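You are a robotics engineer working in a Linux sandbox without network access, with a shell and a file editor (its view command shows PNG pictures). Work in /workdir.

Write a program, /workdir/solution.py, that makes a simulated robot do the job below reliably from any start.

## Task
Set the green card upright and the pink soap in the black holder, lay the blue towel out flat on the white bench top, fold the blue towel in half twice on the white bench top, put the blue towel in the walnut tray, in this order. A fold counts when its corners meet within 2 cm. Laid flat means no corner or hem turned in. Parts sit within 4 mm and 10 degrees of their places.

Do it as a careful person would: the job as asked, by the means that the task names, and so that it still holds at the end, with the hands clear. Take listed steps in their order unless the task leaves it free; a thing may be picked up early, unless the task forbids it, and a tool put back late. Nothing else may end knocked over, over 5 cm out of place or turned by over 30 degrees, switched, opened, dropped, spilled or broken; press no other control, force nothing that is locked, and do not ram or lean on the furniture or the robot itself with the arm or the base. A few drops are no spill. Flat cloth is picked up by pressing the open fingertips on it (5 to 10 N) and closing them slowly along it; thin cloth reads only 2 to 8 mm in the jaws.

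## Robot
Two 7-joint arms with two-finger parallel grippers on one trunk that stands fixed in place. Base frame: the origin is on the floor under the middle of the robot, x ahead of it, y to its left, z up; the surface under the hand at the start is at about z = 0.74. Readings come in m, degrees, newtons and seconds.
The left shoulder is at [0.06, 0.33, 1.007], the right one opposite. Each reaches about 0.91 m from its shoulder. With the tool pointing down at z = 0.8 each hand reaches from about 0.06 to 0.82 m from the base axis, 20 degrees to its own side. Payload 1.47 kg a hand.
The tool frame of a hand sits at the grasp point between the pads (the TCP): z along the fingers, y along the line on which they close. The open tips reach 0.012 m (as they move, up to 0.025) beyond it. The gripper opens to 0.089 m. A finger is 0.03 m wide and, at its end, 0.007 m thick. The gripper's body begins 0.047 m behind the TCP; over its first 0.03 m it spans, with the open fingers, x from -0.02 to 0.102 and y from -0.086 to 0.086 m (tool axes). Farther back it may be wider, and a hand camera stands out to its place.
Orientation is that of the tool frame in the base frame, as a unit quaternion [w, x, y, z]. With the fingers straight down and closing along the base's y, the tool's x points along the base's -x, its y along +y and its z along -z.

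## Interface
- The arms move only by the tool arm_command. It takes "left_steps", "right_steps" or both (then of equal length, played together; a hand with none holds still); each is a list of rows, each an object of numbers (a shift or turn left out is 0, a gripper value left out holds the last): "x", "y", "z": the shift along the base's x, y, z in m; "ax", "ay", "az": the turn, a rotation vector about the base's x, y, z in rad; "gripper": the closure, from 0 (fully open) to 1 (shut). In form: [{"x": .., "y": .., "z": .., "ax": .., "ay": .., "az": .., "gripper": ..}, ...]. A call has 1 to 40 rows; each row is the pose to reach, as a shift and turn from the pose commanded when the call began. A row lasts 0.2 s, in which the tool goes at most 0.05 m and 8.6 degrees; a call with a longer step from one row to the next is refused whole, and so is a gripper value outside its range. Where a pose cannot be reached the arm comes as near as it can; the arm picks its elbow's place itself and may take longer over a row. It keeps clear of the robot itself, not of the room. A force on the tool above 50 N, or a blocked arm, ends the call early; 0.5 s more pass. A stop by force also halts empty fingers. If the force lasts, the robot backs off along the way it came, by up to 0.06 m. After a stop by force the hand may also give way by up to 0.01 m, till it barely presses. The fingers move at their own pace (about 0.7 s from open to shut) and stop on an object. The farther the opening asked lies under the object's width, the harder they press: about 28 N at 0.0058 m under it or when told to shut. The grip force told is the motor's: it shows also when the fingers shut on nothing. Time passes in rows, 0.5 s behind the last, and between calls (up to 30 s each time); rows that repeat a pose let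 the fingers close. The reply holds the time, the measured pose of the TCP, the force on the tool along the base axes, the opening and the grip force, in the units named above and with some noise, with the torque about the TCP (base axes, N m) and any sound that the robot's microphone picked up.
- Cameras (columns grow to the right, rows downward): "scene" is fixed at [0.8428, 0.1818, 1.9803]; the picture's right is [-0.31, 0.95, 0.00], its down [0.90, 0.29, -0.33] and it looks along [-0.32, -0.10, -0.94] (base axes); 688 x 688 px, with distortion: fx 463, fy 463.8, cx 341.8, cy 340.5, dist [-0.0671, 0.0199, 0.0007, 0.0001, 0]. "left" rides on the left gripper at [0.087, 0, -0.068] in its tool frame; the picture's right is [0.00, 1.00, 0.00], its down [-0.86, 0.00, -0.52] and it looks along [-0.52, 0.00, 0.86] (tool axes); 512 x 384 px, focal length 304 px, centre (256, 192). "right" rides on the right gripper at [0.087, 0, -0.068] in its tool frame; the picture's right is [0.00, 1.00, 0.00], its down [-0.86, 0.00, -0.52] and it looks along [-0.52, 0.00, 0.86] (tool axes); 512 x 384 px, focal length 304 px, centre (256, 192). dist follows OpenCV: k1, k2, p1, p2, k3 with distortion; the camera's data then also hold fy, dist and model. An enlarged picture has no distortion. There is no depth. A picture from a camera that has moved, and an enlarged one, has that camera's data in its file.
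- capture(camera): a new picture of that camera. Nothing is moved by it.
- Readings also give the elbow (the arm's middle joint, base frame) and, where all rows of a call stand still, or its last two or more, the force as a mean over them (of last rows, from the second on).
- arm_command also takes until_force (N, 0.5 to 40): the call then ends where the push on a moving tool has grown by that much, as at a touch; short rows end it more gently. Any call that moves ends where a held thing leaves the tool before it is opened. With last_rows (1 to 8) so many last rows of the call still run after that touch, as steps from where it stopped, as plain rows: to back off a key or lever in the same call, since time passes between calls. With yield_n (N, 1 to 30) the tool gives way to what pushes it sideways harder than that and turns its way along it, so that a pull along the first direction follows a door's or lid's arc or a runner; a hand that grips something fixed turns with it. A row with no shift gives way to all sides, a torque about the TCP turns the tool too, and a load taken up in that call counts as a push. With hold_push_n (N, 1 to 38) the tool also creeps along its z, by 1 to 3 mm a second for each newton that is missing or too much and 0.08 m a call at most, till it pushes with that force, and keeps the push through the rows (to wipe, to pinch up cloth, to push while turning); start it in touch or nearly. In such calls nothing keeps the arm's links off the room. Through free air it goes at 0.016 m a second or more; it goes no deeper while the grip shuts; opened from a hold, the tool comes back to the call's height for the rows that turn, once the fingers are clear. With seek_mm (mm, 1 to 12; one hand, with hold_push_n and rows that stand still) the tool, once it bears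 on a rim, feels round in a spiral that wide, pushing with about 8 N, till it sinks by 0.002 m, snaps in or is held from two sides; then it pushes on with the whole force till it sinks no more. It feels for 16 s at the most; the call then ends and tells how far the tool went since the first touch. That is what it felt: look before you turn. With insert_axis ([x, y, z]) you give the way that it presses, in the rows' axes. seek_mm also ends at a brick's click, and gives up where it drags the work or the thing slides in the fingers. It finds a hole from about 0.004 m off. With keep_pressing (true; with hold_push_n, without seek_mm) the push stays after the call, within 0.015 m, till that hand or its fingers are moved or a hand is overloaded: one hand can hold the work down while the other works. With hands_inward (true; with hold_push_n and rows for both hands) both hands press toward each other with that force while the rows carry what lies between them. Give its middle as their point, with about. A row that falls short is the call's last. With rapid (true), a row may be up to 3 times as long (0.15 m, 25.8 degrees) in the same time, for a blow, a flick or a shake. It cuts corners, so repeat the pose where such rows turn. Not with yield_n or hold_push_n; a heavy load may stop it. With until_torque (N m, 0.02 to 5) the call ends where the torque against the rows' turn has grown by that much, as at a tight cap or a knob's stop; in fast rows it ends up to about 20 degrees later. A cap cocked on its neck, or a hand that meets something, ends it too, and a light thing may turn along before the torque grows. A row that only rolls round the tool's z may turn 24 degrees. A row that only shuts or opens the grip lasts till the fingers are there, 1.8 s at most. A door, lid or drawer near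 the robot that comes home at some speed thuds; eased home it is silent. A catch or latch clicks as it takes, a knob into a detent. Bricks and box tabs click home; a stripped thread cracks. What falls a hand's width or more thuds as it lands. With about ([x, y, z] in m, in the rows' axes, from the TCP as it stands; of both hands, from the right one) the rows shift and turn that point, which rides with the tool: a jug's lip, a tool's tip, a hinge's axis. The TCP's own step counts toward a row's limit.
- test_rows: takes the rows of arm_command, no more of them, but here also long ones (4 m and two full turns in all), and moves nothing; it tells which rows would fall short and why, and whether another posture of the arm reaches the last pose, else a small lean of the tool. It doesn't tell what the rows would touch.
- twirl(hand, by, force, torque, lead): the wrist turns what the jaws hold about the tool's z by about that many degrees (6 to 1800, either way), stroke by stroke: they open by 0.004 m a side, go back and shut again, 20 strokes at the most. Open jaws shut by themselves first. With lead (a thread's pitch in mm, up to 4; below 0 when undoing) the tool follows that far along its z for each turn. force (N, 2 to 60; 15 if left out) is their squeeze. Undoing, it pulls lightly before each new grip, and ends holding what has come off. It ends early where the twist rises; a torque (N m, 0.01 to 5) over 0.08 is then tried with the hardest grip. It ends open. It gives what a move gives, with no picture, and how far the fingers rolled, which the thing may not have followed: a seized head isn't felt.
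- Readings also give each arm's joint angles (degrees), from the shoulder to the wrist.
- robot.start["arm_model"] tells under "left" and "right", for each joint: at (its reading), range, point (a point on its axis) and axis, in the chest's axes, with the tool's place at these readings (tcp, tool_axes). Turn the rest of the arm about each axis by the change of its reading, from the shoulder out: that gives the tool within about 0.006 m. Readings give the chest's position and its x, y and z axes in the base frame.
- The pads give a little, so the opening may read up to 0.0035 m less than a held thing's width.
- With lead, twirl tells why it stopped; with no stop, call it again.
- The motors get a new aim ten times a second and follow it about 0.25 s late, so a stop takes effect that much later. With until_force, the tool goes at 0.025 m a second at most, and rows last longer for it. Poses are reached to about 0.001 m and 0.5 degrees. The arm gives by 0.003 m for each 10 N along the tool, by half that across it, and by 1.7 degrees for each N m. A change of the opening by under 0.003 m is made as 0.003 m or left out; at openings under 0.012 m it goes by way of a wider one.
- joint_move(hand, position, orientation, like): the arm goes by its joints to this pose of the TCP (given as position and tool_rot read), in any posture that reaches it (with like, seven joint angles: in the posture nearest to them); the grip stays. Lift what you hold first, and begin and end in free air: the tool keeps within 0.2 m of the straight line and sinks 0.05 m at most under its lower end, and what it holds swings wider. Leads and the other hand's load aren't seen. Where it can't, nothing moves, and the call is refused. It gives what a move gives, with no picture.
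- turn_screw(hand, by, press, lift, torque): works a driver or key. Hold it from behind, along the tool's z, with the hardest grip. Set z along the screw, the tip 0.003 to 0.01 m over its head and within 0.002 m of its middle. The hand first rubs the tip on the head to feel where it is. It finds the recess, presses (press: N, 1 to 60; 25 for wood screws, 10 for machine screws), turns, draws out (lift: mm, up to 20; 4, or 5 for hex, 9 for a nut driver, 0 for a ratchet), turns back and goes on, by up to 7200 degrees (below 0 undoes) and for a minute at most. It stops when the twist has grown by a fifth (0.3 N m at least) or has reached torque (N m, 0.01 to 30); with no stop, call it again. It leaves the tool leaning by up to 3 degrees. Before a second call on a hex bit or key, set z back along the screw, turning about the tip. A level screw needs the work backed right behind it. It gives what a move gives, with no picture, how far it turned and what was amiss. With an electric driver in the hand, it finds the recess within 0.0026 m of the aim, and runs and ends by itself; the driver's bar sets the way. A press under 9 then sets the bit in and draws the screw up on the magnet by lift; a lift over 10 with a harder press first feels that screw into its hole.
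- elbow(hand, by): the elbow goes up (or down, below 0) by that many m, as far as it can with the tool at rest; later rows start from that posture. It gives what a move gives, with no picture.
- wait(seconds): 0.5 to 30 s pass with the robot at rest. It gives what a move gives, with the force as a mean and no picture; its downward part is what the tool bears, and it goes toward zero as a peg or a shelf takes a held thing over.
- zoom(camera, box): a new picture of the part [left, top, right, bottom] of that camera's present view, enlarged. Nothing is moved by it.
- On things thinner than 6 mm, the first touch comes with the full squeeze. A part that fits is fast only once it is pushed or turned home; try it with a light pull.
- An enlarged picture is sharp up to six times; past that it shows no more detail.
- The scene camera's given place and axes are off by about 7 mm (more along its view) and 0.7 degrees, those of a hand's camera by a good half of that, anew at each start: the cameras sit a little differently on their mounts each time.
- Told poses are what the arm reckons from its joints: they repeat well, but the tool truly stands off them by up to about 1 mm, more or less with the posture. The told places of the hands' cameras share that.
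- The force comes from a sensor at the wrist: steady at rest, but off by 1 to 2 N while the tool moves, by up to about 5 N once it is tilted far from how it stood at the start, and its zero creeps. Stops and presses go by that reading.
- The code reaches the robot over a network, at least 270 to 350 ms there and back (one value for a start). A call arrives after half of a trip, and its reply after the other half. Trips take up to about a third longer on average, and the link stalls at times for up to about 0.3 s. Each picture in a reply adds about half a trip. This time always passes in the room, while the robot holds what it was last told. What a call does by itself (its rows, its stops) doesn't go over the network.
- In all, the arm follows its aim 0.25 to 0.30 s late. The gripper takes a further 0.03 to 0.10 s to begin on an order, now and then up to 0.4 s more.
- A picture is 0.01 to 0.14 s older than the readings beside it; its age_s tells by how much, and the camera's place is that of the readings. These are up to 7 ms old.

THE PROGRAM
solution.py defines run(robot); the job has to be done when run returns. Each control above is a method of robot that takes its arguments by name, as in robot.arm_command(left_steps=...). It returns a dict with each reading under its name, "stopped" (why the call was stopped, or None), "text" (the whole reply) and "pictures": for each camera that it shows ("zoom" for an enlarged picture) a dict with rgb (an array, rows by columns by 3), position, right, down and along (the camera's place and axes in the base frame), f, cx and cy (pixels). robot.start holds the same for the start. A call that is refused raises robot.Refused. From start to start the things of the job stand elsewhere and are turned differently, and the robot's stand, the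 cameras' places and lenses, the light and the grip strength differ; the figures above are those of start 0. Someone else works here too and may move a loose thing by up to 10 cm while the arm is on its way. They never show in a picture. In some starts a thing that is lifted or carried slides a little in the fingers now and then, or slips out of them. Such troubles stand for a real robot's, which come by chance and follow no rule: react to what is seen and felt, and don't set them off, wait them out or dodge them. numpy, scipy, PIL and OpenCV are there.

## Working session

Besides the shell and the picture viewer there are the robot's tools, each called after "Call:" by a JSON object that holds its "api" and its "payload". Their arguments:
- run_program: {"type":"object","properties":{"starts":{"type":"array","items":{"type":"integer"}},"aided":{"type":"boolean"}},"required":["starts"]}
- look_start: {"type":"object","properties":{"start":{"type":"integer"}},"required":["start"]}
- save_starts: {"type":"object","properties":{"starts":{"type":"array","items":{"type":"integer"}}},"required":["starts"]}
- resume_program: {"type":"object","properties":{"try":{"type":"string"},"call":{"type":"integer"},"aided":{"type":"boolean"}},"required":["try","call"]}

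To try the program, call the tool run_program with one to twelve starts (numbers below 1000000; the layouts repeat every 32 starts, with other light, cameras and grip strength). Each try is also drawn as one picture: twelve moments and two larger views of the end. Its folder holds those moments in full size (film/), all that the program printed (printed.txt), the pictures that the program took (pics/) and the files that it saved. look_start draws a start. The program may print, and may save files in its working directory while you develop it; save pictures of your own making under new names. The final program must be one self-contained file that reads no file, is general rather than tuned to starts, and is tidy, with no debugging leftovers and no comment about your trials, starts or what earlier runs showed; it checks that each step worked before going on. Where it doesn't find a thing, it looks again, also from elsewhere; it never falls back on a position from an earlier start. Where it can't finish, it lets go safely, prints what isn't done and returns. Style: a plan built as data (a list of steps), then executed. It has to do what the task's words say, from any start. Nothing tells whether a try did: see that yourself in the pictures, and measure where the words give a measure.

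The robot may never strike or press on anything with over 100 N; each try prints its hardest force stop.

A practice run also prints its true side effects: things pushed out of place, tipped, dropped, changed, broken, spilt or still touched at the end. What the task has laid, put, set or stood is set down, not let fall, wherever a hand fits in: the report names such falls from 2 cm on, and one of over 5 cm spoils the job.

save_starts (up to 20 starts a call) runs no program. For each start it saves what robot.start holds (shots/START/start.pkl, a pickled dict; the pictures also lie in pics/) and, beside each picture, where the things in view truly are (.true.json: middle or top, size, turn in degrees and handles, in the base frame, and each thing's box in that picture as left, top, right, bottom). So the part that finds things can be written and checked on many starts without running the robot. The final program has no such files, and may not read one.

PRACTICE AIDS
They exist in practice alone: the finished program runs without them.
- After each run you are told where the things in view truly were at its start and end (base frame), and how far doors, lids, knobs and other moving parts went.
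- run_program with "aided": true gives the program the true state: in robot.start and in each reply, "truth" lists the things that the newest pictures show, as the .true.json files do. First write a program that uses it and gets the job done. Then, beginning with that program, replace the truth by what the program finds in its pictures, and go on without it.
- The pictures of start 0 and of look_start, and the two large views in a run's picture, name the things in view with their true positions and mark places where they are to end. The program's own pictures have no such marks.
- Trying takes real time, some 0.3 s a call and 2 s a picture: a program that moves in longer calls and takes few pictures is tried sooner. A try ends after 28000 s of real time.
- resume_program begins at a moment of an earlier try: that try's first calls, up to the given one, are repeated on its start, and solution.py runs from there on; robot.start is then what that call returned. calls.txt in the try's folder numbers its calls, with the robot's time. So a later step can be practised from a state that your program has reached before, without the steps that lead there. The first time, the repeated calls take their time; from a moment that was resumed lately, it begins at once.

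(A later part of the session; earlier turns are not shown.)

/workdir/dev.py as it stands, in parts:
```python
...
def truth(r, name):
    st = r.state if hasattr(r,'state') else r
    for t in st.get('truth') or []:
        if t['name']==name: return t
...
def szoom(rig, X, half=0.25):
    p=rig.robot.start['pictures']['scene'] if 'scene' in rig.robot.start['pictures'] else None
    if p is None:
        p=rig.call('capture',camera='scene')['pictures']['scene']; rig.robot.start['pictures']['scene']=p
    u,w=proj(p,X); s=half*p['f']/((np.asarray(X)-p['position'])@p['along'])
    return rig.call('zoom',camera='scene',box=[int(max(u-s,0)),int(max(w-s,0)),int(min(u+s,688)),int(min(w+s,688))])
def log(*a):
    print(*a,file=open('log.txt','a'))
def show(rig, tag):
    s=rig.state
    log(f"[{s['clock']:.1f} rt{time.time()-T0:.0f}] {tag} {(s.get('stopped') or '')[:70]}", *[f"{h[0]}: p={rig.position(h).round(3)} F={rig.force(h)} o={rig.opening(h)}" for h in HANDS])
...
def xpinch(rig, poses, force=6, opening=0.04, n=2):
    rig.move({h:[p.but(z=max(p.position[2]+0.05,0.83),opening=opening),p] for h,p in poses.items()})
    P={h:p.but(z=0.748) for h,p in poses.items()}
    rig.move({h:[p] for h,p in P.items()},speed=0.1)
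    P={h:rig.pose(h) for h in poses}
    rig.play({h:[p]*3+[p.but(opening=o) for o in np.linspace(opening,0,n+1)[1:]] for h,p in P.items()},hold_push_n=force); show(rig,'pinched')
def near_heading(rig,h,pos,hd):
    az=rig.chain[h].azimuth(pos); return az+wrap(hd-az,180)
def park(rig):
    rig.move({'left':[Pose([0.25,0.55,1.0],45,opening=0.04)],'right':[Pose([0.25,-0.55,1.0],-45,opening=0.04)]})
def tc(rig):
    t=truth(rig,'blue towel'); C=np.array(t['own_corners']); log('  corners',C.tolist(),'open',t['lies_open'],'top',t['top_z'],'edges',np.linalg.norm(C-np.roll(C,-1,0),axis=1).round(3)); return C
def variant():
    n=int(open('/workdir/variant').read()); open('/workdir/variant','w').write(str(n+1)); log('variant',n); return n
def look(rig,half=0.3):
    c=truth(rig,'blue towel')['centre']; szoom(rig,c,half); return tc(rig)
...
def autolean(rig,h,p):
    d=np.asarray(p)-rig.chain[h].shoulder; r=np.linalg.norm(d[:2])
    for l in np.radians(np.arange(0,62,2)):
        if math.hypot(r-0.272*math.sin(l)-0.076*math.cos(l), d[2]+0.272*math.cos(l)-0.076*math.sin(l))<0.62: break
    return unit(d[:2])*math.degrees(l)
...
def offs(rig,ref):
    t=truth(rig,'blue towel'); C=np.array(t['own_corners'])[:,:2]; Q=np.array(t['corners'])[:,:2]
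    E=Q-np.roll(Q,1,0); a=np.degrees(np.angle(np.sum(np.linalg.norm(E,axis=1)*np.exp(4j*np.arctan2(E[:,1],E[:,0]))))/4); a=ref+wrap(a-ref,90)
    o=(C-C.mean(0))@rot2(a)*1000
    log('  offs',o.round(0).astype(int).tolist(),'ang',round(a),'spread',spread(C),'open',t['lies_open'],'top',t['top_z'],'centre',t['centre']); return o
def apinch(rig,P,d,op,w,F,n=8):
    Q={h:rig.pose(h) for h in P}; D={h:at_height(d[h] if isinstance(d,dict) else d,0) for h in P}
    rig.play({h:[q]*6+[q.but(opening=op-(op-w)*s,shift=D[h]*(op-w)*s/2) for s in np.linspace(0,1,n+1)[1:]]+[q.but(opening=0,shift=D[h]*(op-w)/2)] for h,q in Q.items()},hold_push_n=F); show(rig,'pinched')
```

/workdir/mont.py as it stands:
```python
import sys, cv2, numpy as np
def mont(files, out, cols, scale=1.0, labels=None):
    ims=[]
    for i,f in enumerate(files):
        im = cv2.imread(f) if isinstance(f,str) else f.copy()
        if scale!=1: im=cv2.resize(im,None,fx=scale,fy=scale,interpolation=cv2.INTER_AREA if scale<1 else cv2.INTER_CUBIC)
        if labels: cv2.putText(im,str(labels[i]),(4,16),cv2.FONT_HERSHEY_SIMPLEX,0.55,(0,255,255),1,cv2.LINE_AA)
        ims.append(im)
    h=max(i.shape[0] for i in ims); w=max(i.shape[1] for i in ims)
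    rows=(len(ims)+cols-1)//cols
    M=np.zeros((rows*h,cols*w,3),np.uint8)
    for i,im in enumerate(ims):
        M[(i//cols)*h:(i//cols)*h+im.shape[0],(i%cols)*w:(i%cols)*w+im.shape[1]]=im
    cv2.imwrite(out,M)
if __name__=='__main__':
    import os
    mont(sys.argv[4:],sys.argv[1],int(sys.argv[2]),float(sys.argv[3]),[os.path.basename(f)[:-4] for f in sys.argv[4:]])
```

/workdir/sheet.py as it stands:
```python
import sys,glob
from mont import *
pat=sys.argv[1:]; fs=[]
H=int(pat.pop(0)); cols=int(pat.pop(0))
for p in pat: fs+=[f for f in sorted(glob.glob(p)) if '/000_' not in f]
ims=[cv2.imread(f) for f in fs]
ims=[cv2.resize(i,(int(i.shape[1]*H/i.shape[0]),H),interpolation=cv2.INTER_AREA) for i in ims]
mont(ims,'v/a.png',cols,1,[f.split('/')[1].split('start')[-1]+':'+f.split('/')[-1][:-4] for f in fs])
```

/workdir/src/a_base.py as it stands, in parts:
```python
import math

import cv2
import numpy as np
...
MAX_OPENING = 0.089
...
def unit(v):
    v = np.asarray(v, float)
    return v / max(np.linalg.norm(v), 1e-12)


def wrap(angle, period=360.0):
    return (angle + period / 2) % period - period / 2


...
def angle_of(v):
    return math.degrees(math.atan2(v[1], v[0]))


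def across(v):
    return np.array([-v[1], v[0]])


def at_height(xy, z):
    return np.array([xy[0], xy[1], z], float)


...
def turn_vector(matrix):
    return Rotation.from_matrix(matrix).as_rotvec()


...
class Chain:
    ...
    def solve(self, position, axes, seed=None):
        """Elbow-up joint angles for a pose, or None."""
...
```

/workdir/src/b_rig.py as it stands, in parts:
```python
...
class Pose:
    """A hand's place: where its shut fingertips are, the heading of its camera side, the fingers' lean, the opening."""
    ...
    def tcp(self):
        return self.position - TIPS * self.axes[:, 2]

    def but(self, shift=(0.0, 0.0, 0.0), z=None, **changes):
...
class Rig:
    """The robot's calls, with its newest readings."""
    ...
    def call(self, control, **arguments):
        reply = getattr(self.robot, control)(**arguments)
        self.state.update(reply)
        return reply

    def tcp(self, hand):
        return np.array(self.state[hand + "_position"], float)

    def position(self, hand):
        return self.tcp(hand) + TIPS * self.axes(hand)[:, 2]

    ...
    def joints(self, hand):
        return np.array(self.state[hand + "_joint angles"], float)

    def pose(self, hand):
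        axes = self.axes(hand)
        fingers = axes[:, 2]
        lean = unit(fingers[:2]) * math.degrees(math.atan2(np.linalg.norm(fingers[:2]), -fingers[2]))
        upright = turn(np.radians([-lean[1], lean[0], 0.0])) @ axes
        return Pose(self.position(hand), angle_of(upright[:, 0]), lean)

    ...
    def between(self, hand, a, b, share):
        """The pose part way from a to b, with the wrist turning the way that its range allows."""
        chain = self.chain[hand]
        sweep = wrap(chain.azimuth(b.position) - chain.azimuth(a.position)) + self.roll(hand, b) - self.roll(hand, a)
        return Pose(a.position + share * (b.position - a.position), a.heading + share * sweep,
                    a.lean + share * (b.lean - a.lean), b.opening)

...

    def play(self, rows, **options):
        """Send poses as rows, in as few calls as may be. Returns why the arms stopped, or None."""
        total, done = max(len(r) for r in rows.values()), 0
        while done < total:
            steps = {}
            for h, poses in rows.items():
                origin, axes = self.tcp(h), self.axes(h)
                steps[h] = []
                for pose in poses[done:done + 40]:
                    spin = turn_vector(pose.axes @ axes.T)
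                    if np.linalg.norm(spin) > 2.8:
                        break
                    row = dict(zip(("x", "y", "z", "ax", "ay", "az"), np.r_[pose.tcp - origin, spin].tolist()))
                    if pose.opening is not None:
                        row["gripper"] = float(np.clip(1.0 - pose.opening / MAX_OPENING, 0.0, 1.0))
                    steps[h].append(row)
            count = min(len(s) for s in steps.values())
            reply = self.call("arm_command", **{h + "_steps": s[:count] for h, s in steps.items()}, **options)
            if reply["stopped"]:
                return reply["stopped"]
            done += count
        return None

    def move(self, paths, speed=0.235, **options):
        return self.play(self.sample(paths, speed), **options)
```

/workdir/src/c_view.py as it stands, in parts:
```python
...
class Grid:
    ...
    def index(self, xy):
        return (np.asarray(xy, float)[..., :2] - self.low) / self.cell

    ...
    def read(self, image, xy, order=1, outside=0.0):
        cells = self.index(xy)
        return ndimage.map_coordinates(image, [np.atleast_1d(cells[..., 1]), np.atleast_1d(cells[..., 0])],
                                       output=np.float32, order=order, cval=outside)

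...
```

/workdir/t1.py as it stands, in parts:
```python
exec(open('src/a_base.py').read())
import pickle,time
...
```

View /workdir/v/a.png

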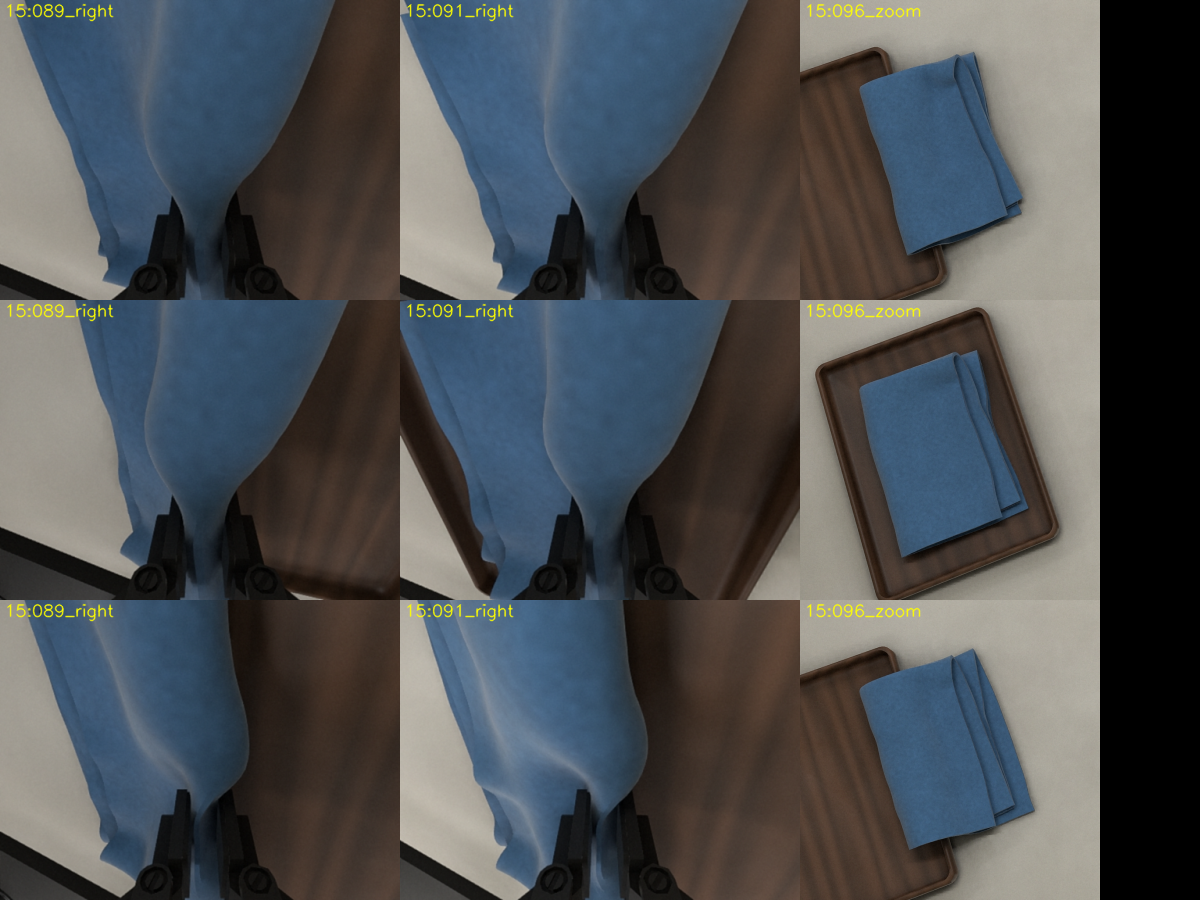

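```bash
cd /workdir && cat > solution.py <<'EOF'
exec(open('/workdir/dev.py').read())
def run(robot):
    rig=Rig(robot); rig.call('capture',camera='scene'); o0=offs(rig,0)
    v=variant(); h='right'
    V=[[(0.08,14,0.008,10,0.83),(0.06,14,0.008,8,0.83),(0.07,0,-0.004,12,0.83)],[(0.089,20,0.012,10,0.83),(0.07,25,0.015,12,0.83),(0.07,10,0.008,16,0.83)]][v]
    for op,tilt,gap,F,zc in V:
        Q=np.array(truth(rig,'blue towel')['corners'])[:,:2]; Q=Q[np.argsort(Q[:,1])[:2]]; edge=Q.mean(0); d=across(unit(Q[0]-Q[1])); d*=np.sign(d[1])
        log('V',op,tilt,gap,F,zc)
        p=at_height(edge+d*(op/2-gap),0.772); P=Pose(p,near_heading(rig,h,p,angle_of(d)+90),d*tilt)
        rig.move({h:[P.but(z=0.85,opening=op),P]}); w=0.02
        apinch(rig,{h:P},d,op,w,F)
        g=rig.position(h)[:2]
        rig.move({h:[P.but(position=at_height(g,zc)),P.but(position=at_height(g-d*0.03,zc))]},speed=0.12); rig.call('capture',camera=h); offs(rig,0)
        rig.move({h:[P.but(position=at_height(g-d*0.09,0.765))]},speed=0.1)
        show(rig,'down'); Q=rig.pose(h); D=at_height(d,0)
        rig.move({h:[Q.but(opening=w+(op-w)*s,shift=-D*(op-w)*s/2) for s in (0.33,0.67,1)]+[Q.but(z=0.88,shift=-D*(op-w)/2)]},speed=0.2)
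        rig.call('capture',camera=h); o1=offs(rig,0); log('change',(o1-o0).round(0).tolist()); o0=o1
EOF
echo 0 > variant
```

```text
(no output)
```

Call:
{"api": "resume_program", "payload": {"try": "033_start15", "call": 55, "aided": true}}

```text
start 15: the program ran to its end; ended at 176 s after 22 calls; force stops 0; side effects: none; picture: runs/037_start15/film.png
truly, at the start (base frame, m): black holder middle [0.345, 0.397, 0.755], turned 141.0 degrees; green card middle [0.589, 0.218, 0.783], turned -63.0 degrees; pink soap middle [0.436, 0.248, 0.749], turned -141.0 degrees; blue towel middle [0.459, -0.059, 0.758], its own corners [[0.389, -0.075, 0.743], [0.501, -0.161, 0.743], [0.582, 0.084, 0.744], [0.327, -0.037, 0.751]], 34% lying open; white bench top top [0.579, -0.05, 0.74], turned -90.0 degrees; tray top [0.525, -0.443, 0.745], turned -76.0 degrees; cream card middle [0.626, 0.237, 0.783], turned -63.0 degrees; oak card rack middle [0.626, 0.237, 0.751], turned -63.0 degrees; red card middle [0.664, 0.256, 0.783], turned -63.0 degrees
truly, at the end (base frame, m): black holder middle [0.345, 0.397, 0.755], turned 141.0 degrees; green card middle [0.589, 0.218, 0.783], turned -63.0 degrees; pink soap middle [0.436, 0.248, 0.749], turned -141.0 degrees; blue towel middle [0.372, -0.175, 0.754], its own corners [[0.483, -0.15, 0.767], [0.491, -0.101, 0.743], [0.479, -0.109, 0.749], [0.471, -0.115, 0.755]], 27% lying open; white bench top top [0.579, -0.05, 0.74], turned -90.0 degrees; tray top [0.525, -0.443, 0.745], turned -76.0 degrees; walnut tray middle [0.525, -0.443, 0.752], turned -76.0 degrees; cream card middle [0.626, 0.237, 0.783], turned -63.0 degrees; red card middle [0.664, 0.256, 0.783], turned -63.0 degrees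; oak card rack middle [0.626, 0.237, 0.751], turned -63.0 degrees
```

Call:
{"api": "resume_program", "payload": {"try": "033_start15", "call": 55, "aided": true}}

```text
start 15: the program ran to its end; ended at 176 s after 22 calls; force stops 0; side effects: none; picture: runs/038_start15/film.png
truly, at the start (base frame, m): black holder middle [0.345, 0.397, 0.755], turned 141.0 degrees; green card middle [0.589, 0.218, 0.783], turned -63.0 degrees; pink soap middle [0.436, 0.248, 0.749], turned -141.0 degrees; blue towel middle [0.459, -0.059, 0.758], its own corners [[0.389, -0.075, 0.743], [0.501, -0.161, 0.743], [0.582, 0.084, 0.744], [0.327, -0.037, 0.751]], 34% lying open; white bench top top [0.579, -0.05, 0.74], turned -90.0 degrees; tray top [0.525, -0.443, 0.745], turned -76.0 degrees; cream card middle [0.626, 0.237, 0.783], turned -63.0 degrees; oak card rack middle [0.626, 0.237, 0.751], turned -63.0 degrees; red card middle [0.664, 0.256, 0.783], turned -63.0 degrees
truly, at the end (base frame, m): black holder middle [0.345, 0.397, 0.755], turned 141.0 degrees; green card middle [0.589, 0.218, 0.783], turned -63.0 degrees; pink soap middle [0.436, 0.248, 0.749], turned -141.0 degrees; blue towel middle [0.38, -0.148, 0.755], its own corners [[0.479, -0.102, 0.771], [0.48, -0.045, 0.743], [0.465, -0.063, 0.75], [0.463, -0.077, 0.756]], 27% lying open; white bench top top [0.579, -0.05, 0.74], turned -90.0 degrees; tray top [0.525, -0.443, 0.745], turned -76.0 degrees; walnut tray middle [0.525, -0.443, 0.752], turned -76.0 degrees; cream card middle [0.626, 0.237, 0.783], turned -63.0 degrees; red card middle [0.664, 0.256, 0.783], turned -63.0 degrees; oak card rack middle [0.626, 0.237, 0.751], turned -63.0 degrees
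```

```bash
cd /workdir && cat runs/03[78]*/log.txt | sed 's/l: p=.*r: p/p/; s/centre.*//' | grep -v corners
```

```text
  offs [[5, -12], [7, 0], [-6, 1], [-6, 11]] ang -2 spread 0.0255 open 0.26 top 0.786 
variant 0
V 0.08 14 0.008 10 0.83
[142.8 rt22] pinched  p=[0.374 0.063 0.749] F=[-0.2 -1.6  9.9] o=0.0164
  offs [[0, -12], [10, -1], [-3, 2], [-7, 10]] ang -2 spread 0.0228 open 0.15 top 0.86 
[147.4 rt40] down  p=[ 0.37  -0.028  0.765] F=[-0.5 -0.3  0.2] o=0.016
  offs [[1, -16], [11, 3], [-3, 4], [-10, 9]] ang 0 spread 0.0273 open 0.25 top 0.786 
change [[-4.0, -4.0], [4.0, 3.0], [3.0, 3.0], [-3.0, -2.0]]
V 0.06 14 0.008 8 0.83
[156.2 rt66] pinched  p=[ 0.372 -0.038  0.75 ] F=[-1.5 -1.6  8.3] o=0.0144
  offs [[-1, -17], [12, 8], [-3, 2], [-9, 6]] ang -1 spread 0.0273 open 0.18 top 0.854 
[160.7 rt88] down  p=[ 0.372 -0.128  0.765] F=[-0.2  0.1  0.4] o=0.0132
  offs [[2, -20], [11, 11], [-3, 5], [-11, 4]] ang -3 spread 0.0326 open 0.26 top 0.787 
change [[1.0, -4.0], [-0.0, 8.0], [0.0, 1.0], [-1.0, -5.0]]
V 0.07 0 -0.004 12 0.83
[169.0 rt114] pinched  p=[ 0.379 -0.102  0.752] F=[-1.3 -3.1 13.2] o=0.0209
  offs [[-2, 7], [12, -2], [-2, -2], [-7, -2]] ang -4 spread 0.0191 open 0.15 top 0.862 
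[173.6 rt137] down  p=[ 0.375 -0.192  0.765] F=[-0.4  0.4  0.8] o=0.0172
  offs [[5, -31], [8, 19], [-3, 10], [-10, 3]] ang -6 spread 0.0496 open 0.27 top 0.779 
change [[3.0, -11.0], [-3.0, 7.0], [-0.0, 5.0], [0.0, -2.0]]
  offs [[5, -12], [7, 0], [-6, 1], [-6, 11]] ang -2 spread 0.0255 open 0.26 top 0.786 
variant 1
V 0.089 20 0.012 10 0.83
[142.3 rt18] pinched  p=[0.374 0.069 0.75 ] F=[-0.2 -1.9  9. ] o=0.0181
  offs [[2, -18], [10, 11], [-4, -1], [-8, 8]] ang 2 spread 0.0298 open 0.18 top 0.855 
[146.9 rt35] down  p=[ 0.369 -0.02   0.765] F=[-0.4  0.2  0.3] o=0.0144
  offs [[5, -22], [9, 17], [-7, 3], [-7, 2]] ang 2 spread 0.0401 open 0.27 top 0.785 
change [[-1.0, -11.0], [2.0, 17.0], [-1.0, 2.0], [-1.0, -9.0]]
V 0.07 25 0.015 12 0.83
[155.8 rt54] pinched  p=[ 0.37  -0.002  0.748] F=[-0.6 -2.8  9.4] o=0.0183
  offs [[0, -27], [13, 20], [-5, 7], [-8, 0]] ang 4 spread 0.049 open 0.2 top 0.859 
[160.2 rt68] down  p=[ 0.371 -0.092  0.766] F=[-0.5  0.2 -0.2] o=0.0176
  offs [[4, -31], [11, 24], [-6, 9], [-9, -2]] ang 5 spread 0.055 open 0.27 top 0.785 
change [[-1.0, -8.0], [1.0, 6.0], [2.0, 6.0], [-2.0, -4.0]]
V 0.07 10 0.008 16 0.83
[169.1 rt89] pinched  p=[ 0.376 -0.078  0.749] F=[ 0.  -2.6 15.7] o=0.0172
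  offs [[2, -22], [13, 19], [-5, 6], [-9, -3]] ang 5 spread 0.0428 open 0.18 top 0.868 
[173.6 rt106] down  p=[ 0.382 -0.169  0.765] F=[-0.5  0.3  0.6] o=0.0153
  offs [[4, -31], [11, 26], [-6, 9], [-9, -4]] ang 7 spread 0.057 open 0.27 top 0.787 
change [[-1.0, 0.0], [1.0, 2.0], [-0.0, 1.0], [0.0, -2.0]]
```

```bash
cd /workdir && python3 - <<'EOF'
import re
s=open('src/b_rig.py').read()
old=s[s.index('    def play(self'):s.index('    def move(self')]
new='''    def miss(self, hand, pose):
        """How far the hand is from a pose, in rows."""
        spin = np.degrees(np.linalg.norm(turn_vector(pose.axes @ self.axes(hand).T)))
        return max(np.linalg.norm(pose.tcp - self.tcp(hand)) / 0.05, spin / 8.6)

    def play(self, rows, **options):
        """Send poses as rows, in as few calls as may be. Returns why the arms stopped, or None."""
        total, done = max(len(r) for r in rows.values()), 0
        while done < total:
            steps = {}
            for h, poses in rows.items():
                origin, axes = self.tcp(h), self.axes(h)
                if self.miss(h, poses[max(done - 1, 0)]) > (0.5 if done else 0.98):
                    return "fell short"
                steps[h] = [self.row(poses[done], origin, axes)] if self.miss(h, poses[done]) < 0.98 else [{}]
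                for pose in poses[done + 1:done + 40] if steps[h][0] else []:
                    if np.linalg.norm(turn_vector(pose.axes @ axes.T)) > 2.8:
                        break
                    steps[h].append(self.row(pose, origin, axes))
            count = min(len(s) for s in steps.values())
            reply = self.call("arm_command", **{h + "_steps": s[:count] for h, s in steps.items()}, **options)
            if reply["stopped"]:
                return reply["stopped"]
            done += count
        return None

'''
new='''    @staticmethod
    def row(pose, origin, axes):
        values = np.r_[pose.tcp - origin, turn_vector(pose.axes @ axes.T)]
        row = dict(zip(("x", "y", "z", "ax", "ay", "az"), values.tolist()))
        if pose.opening is not None:
            row["gripper"] = float(np.clip(1.0 - pose.opening / MAX_OPENING, 0.0, 1.0))
        return row

    def miss(self, hand, pose):
        """How far the hand is from a pose, in rows."""
        spin = np.degrees(np.linalg.norm(turn_vector(pose.axes @ self.axes(hand).T)))
        return max(np.linalg.norm(pose.tcp - self.tcp(hand)) / 0.05, spin / 8.6)

    def play(self, rows, **options):
        """Send poses as rows, in as few calls as may be. Returns why the arms stopped, or None."""
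        rows = {h: list(poses) for h, poses in rows.items()}
        while all(rows.values()):
            gap = max(self.miss(h, poses[0]) for h, poses in rows.items())
            if gap > 1.8:
                return "fell short"
            steps = {}
            for h, poses in rows.items():
                if gap > 0.98:
                    poses.insert(0, self.between(h, self.pose(h), poses[0], 0.5))
                origin, axes = self.tcp(h), self.axes(h)
                near = takewhile(lambda p: np.linalg.norm(turn_vector(p.axes @ axes.T)) < 2.8, poses[:40])
                steps[h] = [self.row(pose, origin, axes) for pose in near]
            count = min(len(s) for s in steps.values())
            reply = self.call("arm_command", **{h + "_steps": s[:count] for h, s in steps.items()}, **options)
            if reply["stopped"]:
                return reply["stopped"]
            rows = {h: poses[count:] for h, poses in rows.items()}
        return None

'''
s=s.replace(old,new); open('src/b_rig.py','w').write(s)
a=open('src/a_base.py').read().replace('import math\n','import math\nfrom itertools import takewhile\n',1); open('src/a_base.py','w').write(a)
EOF
python3 - <<'EOF'
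import pickle
s=pickle.load(open('/workdir/shots/15/start.pkl','rb'))
import numpy as np
np.set_printoptions(precision=4,suppress=True)
m=s['arm_model']['left']
for k,v in m.items(): print(k,np.array(v).tolist())
EOF
cat > solution.py <<'EOF'
exec(open('/workdir/dev.py').read())
def fit(rig,h,p): return p.but(lean=autolean(rig,h,p.position),opening=p.opening)
def run(robot):
    rig=Rig(robot); T={t['name']:t for t in robot.start['truth']}
    b=T['white bench top']['top']; xe=b[0]-0.345
    log(park(rig)); rig.call('capture',camera='scene'); C=look(rig,0.25)
    ctr=np.array(truth(rig,'blue towel')['centre'])[:2]
    h='left'; yc=ctr[1]
    u=unit(ctr-C[2,:2])
    p=at_height(C[2,:2]+u*0.028,0.78)
    P=fit(rig,h,Pose(p,near_heading(rig,h,p,angle_of(u)+90)))
    rig.move({h:[fit(rig,h,P.but(z=0.9))]}); xpinch(rig,{h:P},opening=0.04)
    for k,hd in enumerate([90,0,-90,-135]):
        far=min(xe+0.45,0.74)
        rig.move({h:[fit(rig,h,Pose([ctr[0],yc,1.15],rig.pose(h).heading))]+[fit(rig,h,Pose([far-0.03,yc,1.29],hd))]}); show(rig,'up')
        rig.move({h:[fit(rig,h,Pose([far,yc,1.24],hd))]+[fit(rig,h,Pose([far-(far-xe+0.08)*s,yc,0.78+0.46*(1-s)],hd)) for s in (0.25,0.5,0.75,1)]}); show(rig,'laid')
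        szoom(rig,[xe+0.2,yc,0.74],0.28); tc(rig)
EOF
```

```text
at [82.95, -39.14, -47.95, 123.32, -28.06, 85.8, -135.48]
range [[-175.0, 175.0], [-116.0, 118.0], [-175.0, 175.0], [-3.0, 181.0], [-175.0, 175.0], [-95.0, 178.0], [-175.0, 175.0]]
point [[0.06, 0.33, 0.0], [0.06, 0.33, 0.0], [0.0373, 0.5135, 0.2273], [0.0793, 0.4913, 0.2495], [0.3521, 0.2744, 0.2928], [0.3521, 0.2744, 0.2928], [0.4064, 0.2212, 0.1958]]
axis [[0.0, 0.0, -1.0], [0.9924, 0.1228, 0.0], [0.0775, -0.6264, -0.7756], [0.594, 0.6538, -0.4687], [-0.7116, 0.6988, 0.0728], [0.7006, 0.7135, 0.0005], [-0.0006, -0.0001, 1.0]]
slides [False, False, False, False, False, False, False]
tcp [0.4065, 0.2212, 0.046]
tool_axes [[-1.0, -0.0008, -0.0006], [-0.0008, 1.0, 0.0001], [0.0006, 0.0001, -1.0]]
```

Call:
{"api": "run_program", "payload": {"starts": [4,15,19,22], "aided": true}}

```text
start 4: the program ran to its end; ended at 63 s after 20 calls; force stops 0; side effects: none; picture: runs/039_start4/film.png
truly, at the start (base frame, m): black holder middle [0.35, 0.365, 0.755], turned -153.0 degrees; green card middle [0.486, 0.259, 0.783], turned -98.0 degrees; pink soap middle [0.306, 0.221, 0.749], turned 26.0 degrees; blue towel middle [0.392, -0.006, 0.76], its own corners [[0.325, -0.021, 0.744], [0.435, -0.109, 0.743], [0.494, 0.117, 0.743], [0.263, 0.015, 0.752]], 31% lying open; white bench top top [0.579, -0.05, 0.74], turned -90.0 degrees; tray top [0.445, -0.401, 0.745], turned -100.0 degrees; walnut tray middle [0.445, -0.401, 0.752], turned -100.0 degrees
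truly, at the end (base frame, m): black holder middle [0.35, 0.365, 0.755], turned -153.0 degrees; green card middle [0.486, 0.259, 0.783], turned -98.0 degrees; pink soap middle [0.306, 0.221, 0.749], turned 26.0 degrees; blue towel middle [0.393, -0.003, 0.758], its own corners [[0.325, -0.021, 0.744], [0.435, -0.109, 0.743], [0.524, 0.128, 0.744], [0.262, 0.021, 0.75]], 34% lying open; white bench top top [0.579, -0.05, 0.74], turned -90.0 degrees; tray top [0.445, -0.401, 0.745], turned -100.0 degrees; walnut tray middle [0.445, -0.401, 0.752], turned -100.0 degrees

start 15: the program ran to its end; ended at 67 s after 20 calls; force stops 0; side effects: none; picture: runs/039_start15/film.png
truly, at the start (base frame, m): black holder middle [0.345, 0.397, 0.755], turned 141.0 degrees; green card middle [0.589, 0.218, 0.783], turned -63.0 degrees; pink soap middle [0.436, 0.248, 0.749], turned -141.0 degrees; blue towel middle [0.459, -0.059, 0.758], its own corners [[0.389, -0.075, 0.743], [0.501, -0.161, 0.743], [0.582, 0.084, 0.744], [0.327, -0.037, 0.751]], 34% lying open; white bench top top [0.579, -0.05, 0.74], turned -90.0 degrees; tray top [0.525, -0.443, 0.745], turned -76.0 degrees; cream card middle [0.626, 0.237, 0.783], turned -63.0 degrees; oak card rack middle [0.626, 0.237, 0.751], turned -63.0 degrees; red card middle [0.664, 0.256, 0.783], turned -63.0 degrees
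truly, at the end (base frame, m): black holder middle [0.345, 0.397, 0.755], turned 141.0 degrees; green card middle [0.589, 0.218, 0.783], turned -63.0 degrees; pink soap middle [0.436, 0.248, 0.749], turned -141.0 degrees; blue towel middle [0.462, -0.055, 0.757], its own corners [[0.39, -0.075, 0.743], [0.501, -0.161, 0.743], [0.587, 0.089, 0.744], [0.328, -0.025, 0.749]], 36% lying open; white bench top top [0.579, -0.05, 0.74], turned -90.0 degrees; tray top [0.525, -0.443, 0.745], turned -76.0 degrees; walnut tray middle [0.525, -0.443, 0.752], turned -76.0 degrees

start 19: the program ran to its end; ended at 64 s after 20 calls; force stops 0; side effects: none; picture: runs/039_start19/film.png
truly, at the start (base frame, m): black holder middle [0.349, 0.172, 0.755], turned 97.0 degrees; green card middle [0.537, 0.246, 0.783], turned -70.0 degrees; pink soap middle [0.294, 0.28, 0.749], turned -130.0 degrees; blue towel middle [0.483, -0.047, 0.759], its own corners [[0.4, -0.048, 0.743], [0.506, -0.157, 0.743], [0.606, 0.088, 0.744], [0.353, -0.033, 0.76]], 34% lying open; white bench top top [0.529, -0.1, 0.74], turned -90.0 degrees; tray top [0.5, -0.456, 0.745], turned -65.0 degrees; cream card middle [0.577, 0.26, 0.783], turned -70.0 degrees; red card middle [0.616, 0.275, 0.783], turned -70.0 degrees; oak card rack middle [0.577, 0.26, 0.751], turned -70.0 degrees; walnut tray middle [0.5, -0.456, 0.752], turned -65.0 degrees
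truly, at the end (base frame, m): black holder middle [0.349, 0.172, 0.755], turned 97.0 degrees; green card middle [0.537, 0.246, 0.783], turned -70.0 degrees; pink soap middle [0.294, 0.28, 0.749], turned -130.0 degrees; blue towel middle [0.486, -0.043, 0.758], its own corners [[0.4, -0.048, 0.743], [0.506, -0.157, 0.743], [0.612, 0.095, 0.744], [0.358, -0.024, 0.743]], 36% lying open; white bench top top [0.529, -0.1, 0.74], turned -90.0 degrees; tray top [0.5, -0.456, 0.745], turned -65.0 degrees; walnut tray middle [0.5, -0.456, 0.752], turned -65.0 degrees

start 22: the program ran to its end; ended at 24 s after 19 calls; force stops 0; side effects: none; picture: runs/039_start22/film.png
truly, at the start (base frame, m): black holder middle [0.385, 0.413, 0.755], turned 68.0 degrees; green card middle [0.526, 0.255, 0.783], turned -102.0 degrees; pink soap middle [0.335, 0.137, 0.749], turned -36.0 degrees; blue towel middle [0.483, -0.024, 0.76], its own corners [[0.405, -0.02, 0.743], [0.497, -0.136, 0.743], [0.624, 0.091, 0.744], [0.389, -0.034, 0.769]], 31% lying open; white bench top top [0.579, -0.05, 0.74], turned -90.0 degrees; tray top [0.501, -0.422, 0.745], turned -62.0 degrees; cream card middle [0.567, 0.246, 0.783], turned -102.0 degrees; red card middle [0.608, 0.237, 0.783], turned -102.0 degrees; oak card rack middle [0.567, 0.246, 0.751], turned -102.0 degrees; walnut tray middle [0.501, -0.422, 0.752], turned -62.0 degrees; box of nitrile gloves middle [0.829, 0.49, 0.773], turned -86.0 degrees
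truly, at the end (base frame, m): black holder middle [0.385, 0.413, 0.755], turned 68.0 degrees; green card middle [0.526, 0.255, 0.783], turned -102.0 degrees; blue towel middle [0.483, -0.024, 0.76], its own corners [[0.405, -0.02, 0.743], [0.497, -0.136, 0.743], [0.624, 0.091, 0.744], [0.389, -0.034, 0.769]], 31% lying open; white bench top top [0.579, -0.05, 0.74], turned -90.0 degrees; tray top [0.501, -0.422, 0.745], turned -62.0 degrees; walnut tray middle [0.501, -0.422, 0.752], turned -62.0 degrees
```

```bash
cd /workdir; cat runs/039*/log.txt | sed 's/ r: p.*//' | grep -v corners | cut -c1-130 | tail -22; python3 sheet.py 380 5 'runs/039*/pics/*zoom.png'
```

```text
[59.0 rt85] up  l: p=[ 0.605 -0.046  1.29 ] F=[ 0.1  0.3 -0.1] o=0.0
[63.6 rt89] laid  l: p=[ 0.103 -0.047  0.78 ] F=[ 0.4 -0.1 -0.4] o=0.0
None
[9.0 rt12] pinched  l: p=[0.435 0.42  0.992] F=[-0.2  0.   0.4] o=0.0395
[12.9 rt17] up  l: p=[ 0.521 -0.024  1.181] F=[-0.4 -0.4 -0.1] o=0.0395
[14.0 rt18] laid  l: p=[ 0.524 -0.023  1.182] F=[-0.1  0.1 -0.4] o=0.0395
[15.9 rt22] up  l: p=[ 0.485 -0.023  1.151] F=[-0.2 -0.1 -0.1] o=0.0395
[17.1 rt23] laid  l: p=[ 0.486 -0.023  1.151] F=[-0.1 -0.3 -0.4] o=0.0395
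[18.9 rt25] up  l: p=[ 0.484 -0.022  1.15 ] F=[0. 0. 0.] o=0.0395
[20.1 rt27] laid  l: p=[ 0.484 -0.022  1.15 ] F=[-0.5  0.2  0.2] o=0.0395
[21.8 rt30] up  l: p=[ 0.483 -0.022  1.149] F=[-0.3 -0.4 -0.2] o=0.0395
[22.9 rt31] laid  l: p=[ 0.482 -0.021  1.149] F=[-0.1 -0.1 -0.4] o=0.0395
None
[20.4 rt34] pinched  l: p=[0.478 0.094 0.744] F=[0.2 0.1 6. ] o=0.0
[21.7 rt38] up stopped in row 3 (left hand): the held thing left the tool; the comman l: p=[0.457 0.072 0.832] F=[ 0.5  0.  -0.4] 
[29.8 rt47] laid  l: p=[ 0.153 -0.005  0.78 ] F=[ 0.   0.3 -0.7] o=0.0
[36.2 rt54] up  l: p=[ 0.655 -0.006  1.29 ] F=[ 0.7 -0.2 -0.6] o=0.0
[41.0 rt60] laid  l: p=[ 0.153 -0.006  0.781] F=[-0.5  0.  -0.1] o=0.0
[47.5 rt68] up  l: p=[ 0.654 -0.006  1.289] F=[ 0.8 -0.5 -0.9] o=0.0
[52.2 rt73] laid  l: p=[ 0.154 -0.005  0.78 ] F=[ 0.2 -0.2 -0.2] o=0.0
[57.5 rt80] up  l: p=[ 0.655 -0.007  1.291] F=[ 0.6 -0.3 -0.2] o=0.0
[62.3 rt85] laid  l: p=[ 0.153 -0.006  0.78 ] F=[ 0.  -0.2  0. ] o=0.0
```

View /workdir/v/a.png

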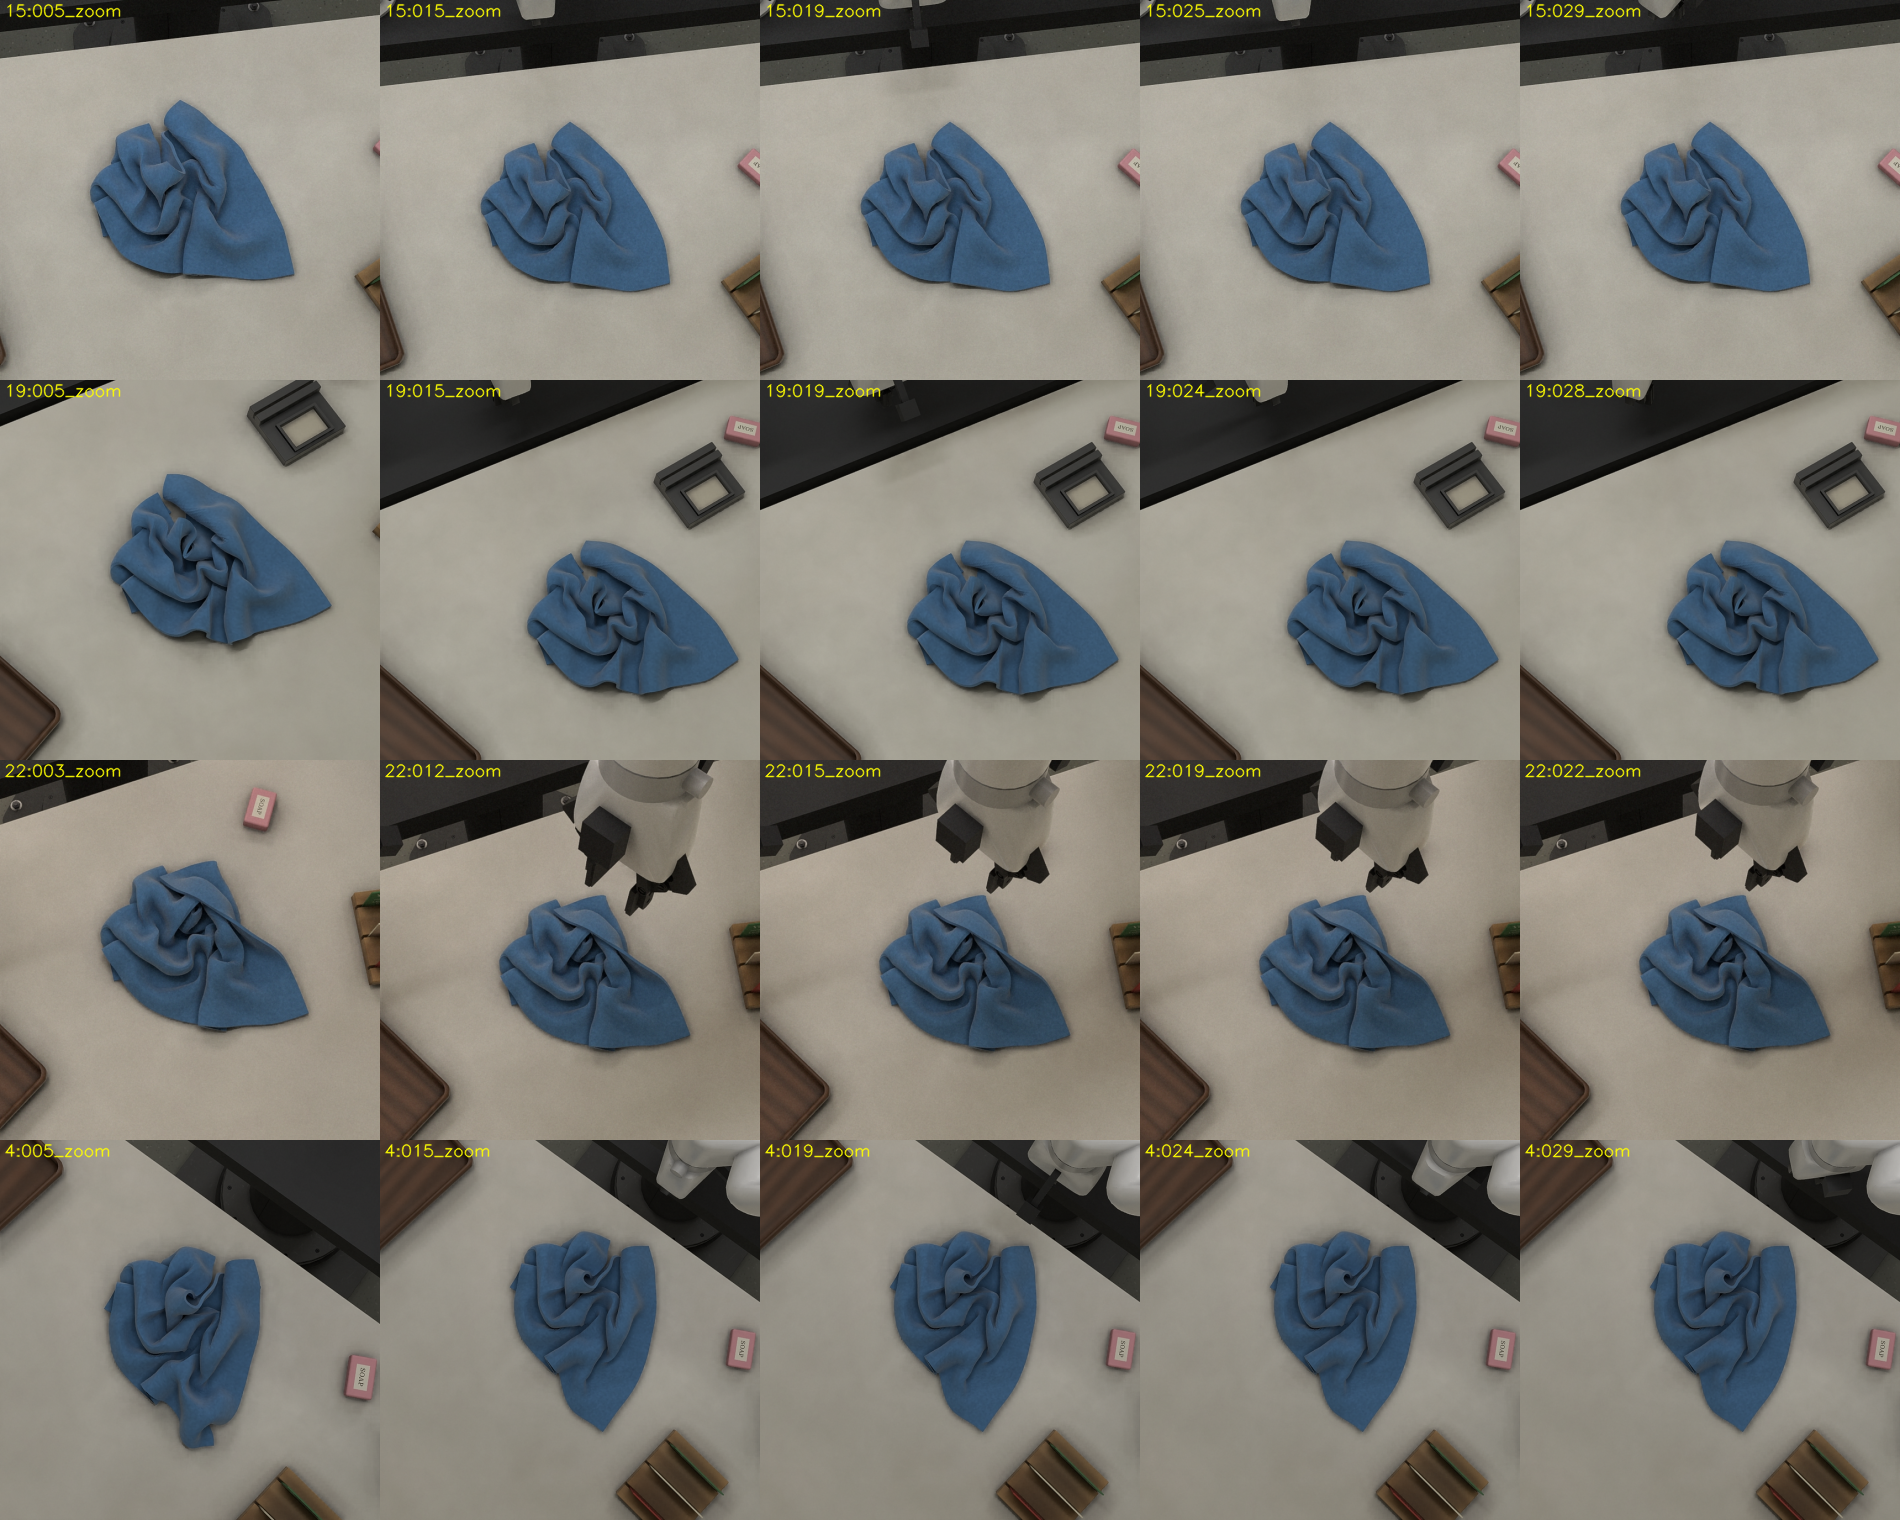

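```bash
cd /workdir && python3 - <<'EOF'
import pickle,numpy as np
for i in range(32):
    s=pickle.load(open(f'/workdir/shots/{i}/start.pkl','rb'))
    print(i,np.round(s['left_position'],2).tolist(),np.round(s['left_joint angles']).astype(int).tolist(),np.round(s['right_position'],2).tolist(),np.round(s['right_joint angles']).astype(int).tolist())
EOF
```

```text
0 [0.34, 0.62, 1.01] [-43, -15, -3, 125, -1, 70, 134] [0.42, -0.19, 1.05] [82, -30, -48, 120, -22, 82, -139]
1 [0.25, 0.68, 1.09] [-93, -17, 27, 113, 8, 82, 112] [0.46, -0.03, 1.01] [28, 4, 9, 105, -1, 71, -143]
2 [0.27, 0.67, 1.0] [-85, -16, 24, 126, 7, 68, 116] [0.46, -0.03, 1.05] [25, 5, 12, 98, -1, 77, -142]
3 [0.39, 0.26, 1.06] [81, -48, -45, 126, -32, 92, -134] [0.46, -0.07, 0.99] [28, 0, 6, 112, 0, 68, -147]
4 [0.31, 0.65, 1.0] [-32, -15, -18, 126, -5, 69, 132] [0.38, -0.09, 1.06] [45, -15, -7, 117, -2, 78, -141]
5 [0.42, 0.32, 1.04] [54, -32, -41, 126, -21, 80, -160] [0.45, -0.11, 1.01] [32, -6, -3, 116, 0, 70, -150]
6 [0.43, 0.48, 1.03] [-47, -17, 22, 122, 7, 74, 152] [0.46, 0.08, 1.0] [43, 19, 4, 88, -1, 74, -133]
7 [0.41, 0.49, 1.08] [-49, -19, 20, 116, 6, 82, 150] [0.46, 0.07, 1.04] [42, 18, 4, 82, -1, 80, -134]
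8 [0.43, 0.18, 1.02] [39, -16, -15, 125, -4, 71, -154] [0.36, -0.15, 1.09] [58, -26, -21, 120, -9, 85, -140]
9 [0.19, 0.71, 1.07] [-69, -15, -2, 115, -1, 80, 109] [0.46, 0.01, 1.09] [33, 11, 8, 83, -2, 86, -138]
10 [0.39, 0.5, 1.07] [-38, -22, 8, 121, 3, 80, 150] [0.39, 0.07, 1.05] [46, 7, 5, 95, -1, 78, -129]
11 [0.44, 0.15, 1.04] [40, -12, -13, 118, -3, 74, -152] [0.41, -0.22, 1.04] [79, -35, -47, 126, -25, 81, -138]
12 [0.38, 0.11, 1.09] [60, -20, -21, 114, -7, 84, -139] [0.48, -0.22, 0.99] [75, -13, -56, 120, -11, 68, -156]
13 [0.39, 0.26, 1.1] [45, -31, -23, 121, -12, 88, -155] [0.38, -0.09, 1.1] [47, -14, -8, 111, -2, 84, -141]
14 [0.34, 0.62, 1.01] [-43, -15, -3, 125, -1, 70, 134] [0.43, -0.17, 1.07] [84, -25, -49, 116, -19, 82, -139]
15 [0.41, 0.22, 1.05] [83, -39, -48, 123, -28, 86, -136] [0.38, -0.08, 1.08] [46, -14, -8, 112, -2, 82, -141]
16 [0.33, 0.63, 1.0] [-19, -16, -26, 126, -7, 69, 139] [0.44, -0.13, 1.03] [47, -9, -18, 115, -3, 73, -150]
17 [0.33, 0.63, 1.08] [-29, -16, -16, 114, -4, 81, 136] [0.45, -0.11, 1.0] [31, -6, -2, 118, 0, 67, -151]
18 [0.43, 0.41, 1.07] [-53, -24, 33, 119, 13, 82, 156] [0.46, -0.08, 0.99] [26, -2, 6, 115, 0, 67, -148]
19 [0.4, 0.23, 1.04] [37, -25, -17, 127, -7, 77, -157] [0.43, -0.16, 1.0] [83, -22, -52, 124, -18, 70, -141]
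20 [0.47, 0.26, 1.01] [85, -32, -62, 121, -29, 77, -146] [0.43, -0.18, 1.03] [82, -27, -50, 123, -20, 76, -139]
21 [0.35, 0.39, 1.1] [-60, -44, 30, 125, 20, 94, 144] [0.49, 0.01, 1.08] [26, 15, 14, 80, -4, 86, -140]
22 [0.55, 0.34, 1.02] [104, -43, -80, 103, -42, 87, -150] [0.44, -0.15, 1.02] [83, -19, -51, 120, -16, 73, -141]
23 [0.31, 0.64, 1.04] [-58, -15, 7, 121, 2, 74, 128] [0.43, -0.16, 1.0] [83, -21, -52, 124, -18, 70, -141]
24 [0.38, 0.27, 1.1] [52, -35, -28, 122, -16, 90, -152] [0.44, -0.15, 1.03] [83, -20, -50, 118, -15, 75, -141]
25 [0.45, 0.29, 1.03] [64, -27, -48, 123, -20, 77, -156] [0.46, -0.07, 1.03] [29, -1, 4, 107, 0, 74, -147]
26 [0.43, 0.31, 1.02] [80, -46, -56, 126, -37, 85, -143] [0.46, -0.02, 1.05] [25, 6, 14, 96, -2, 78, -141]
27 [0.4, 0.53, 1.07] [-30, -15, -1, 115, 0, 80, 150] [0.39, -0.25, 1.1] [76, -41, -41, 119, -26, 94, -139]
28 [0.31, 0.49, 1.0] [-42, -36, 8, 143, 5, 73, 143] [0.39, 0.06, 1.07] [46, 6, 4, 92, 0, 82, -130]
29 [0.34, 0.42, 1.18] [-42, -32, 14, 110, 8, 101, 152] [0.35, -0.36, 1.1] [-57, -45, 31, 126, 22, 94, 148]
30 [0.45, 0.66, 1.04] [-27, 8, -14, 96, 2, 77, 138] [0.44, -0.16, 1.05] [86, -23, -51, 116, -18, 79, -140]
31 [0.37, 0.53, 1.08] [-45, -23, 10, 121, 4, 82, 144] [0.46, 0.08, 1.01] [42, 19, 5, 86, -2, 75, -133]
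```

```bash
cd /workdir && cat >> dev.py <<'EOF'
def fit(rig,h,p): return p.but(lean=autolean(rig,h,p.position),opening=p.opening)
def home(rig,hands=HANDS):
    for h in hands:
        s=1 if h=='left' else -1
        P=Pose([0.30,0.52*s,1.0],38*s); q=rig.chain[h].solve(P.tcp,P.axes)
        x,y,z,w=Rotation.from_matrix(P.axes).as_quat()
        try: rig.call('joint_move',hand=h,position=P.tcp.tolist(),orientation=[w,x,y,z],like=np.degrees(q).tolist())
        except rig.robot.Refused as e: log('refused',e)
        log('home',h,rig.state['clock'],rig.joints(h),rig.state['stopped'])
EOF
cat > solution.py <<'EOF'
exec(open('/workdir/dev.py').read())
def run(robot):
    rig=Rig(robot); T={t['name']:t for t in robot.start['truth']}
    b=T['white bench top']['top']; xe=b[0]-0.345
    home(rig); rig.call('capture',camera='scene'); C=look(rig,0.25)
    ctr=np.array(truth(rig,'blue towel')['centre'])[:2]
    h='left'; yc=ctr[1]
    u=unit(ctr-C[2,:2])
    p=at_height(C[2,:2]+u*0.032,0.78)
    P=fit(rig,h,Pose(p,near_heading(rig,h,p,angle_of(u))))
    flip=0 if abs(wrap(P.heading-angle_of(u)))<90 else 180
    rig.move({h:[fit(rig,h,P.but(z=0.9))]}); xpinch(rig,{h:P},opening=0.04)
    for k,hd in enumerate([0,-90,-180,90]):
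        far=min(xe+0.45,0.74); hd+=flip
        rig.move({h:[fit(rig,h,Pose([ctr[0],yc,1.15],rig.pose(h).heading))]+[fit(rig,h,Pose([far-0.03,yc,1.29],hd))]}); show(rig,'up'); log(rig.joints(h))
        rig.move({h:[fit(rig,h,Pose([far,yc,1.24],hd))]+[fit(rig,h,Pose([far-(far-xe+0.06)*s,yc,0.78+0.46*(1-s)],hd)) for s in (0.25,0.5,0.75,1)]}); show(rig,'laid'); log(rig.joints(h))
        szoom(rig,[xe+0.2,yc,0.74],0.28); tc(rig)
EOF
```

```text
(no output)
```

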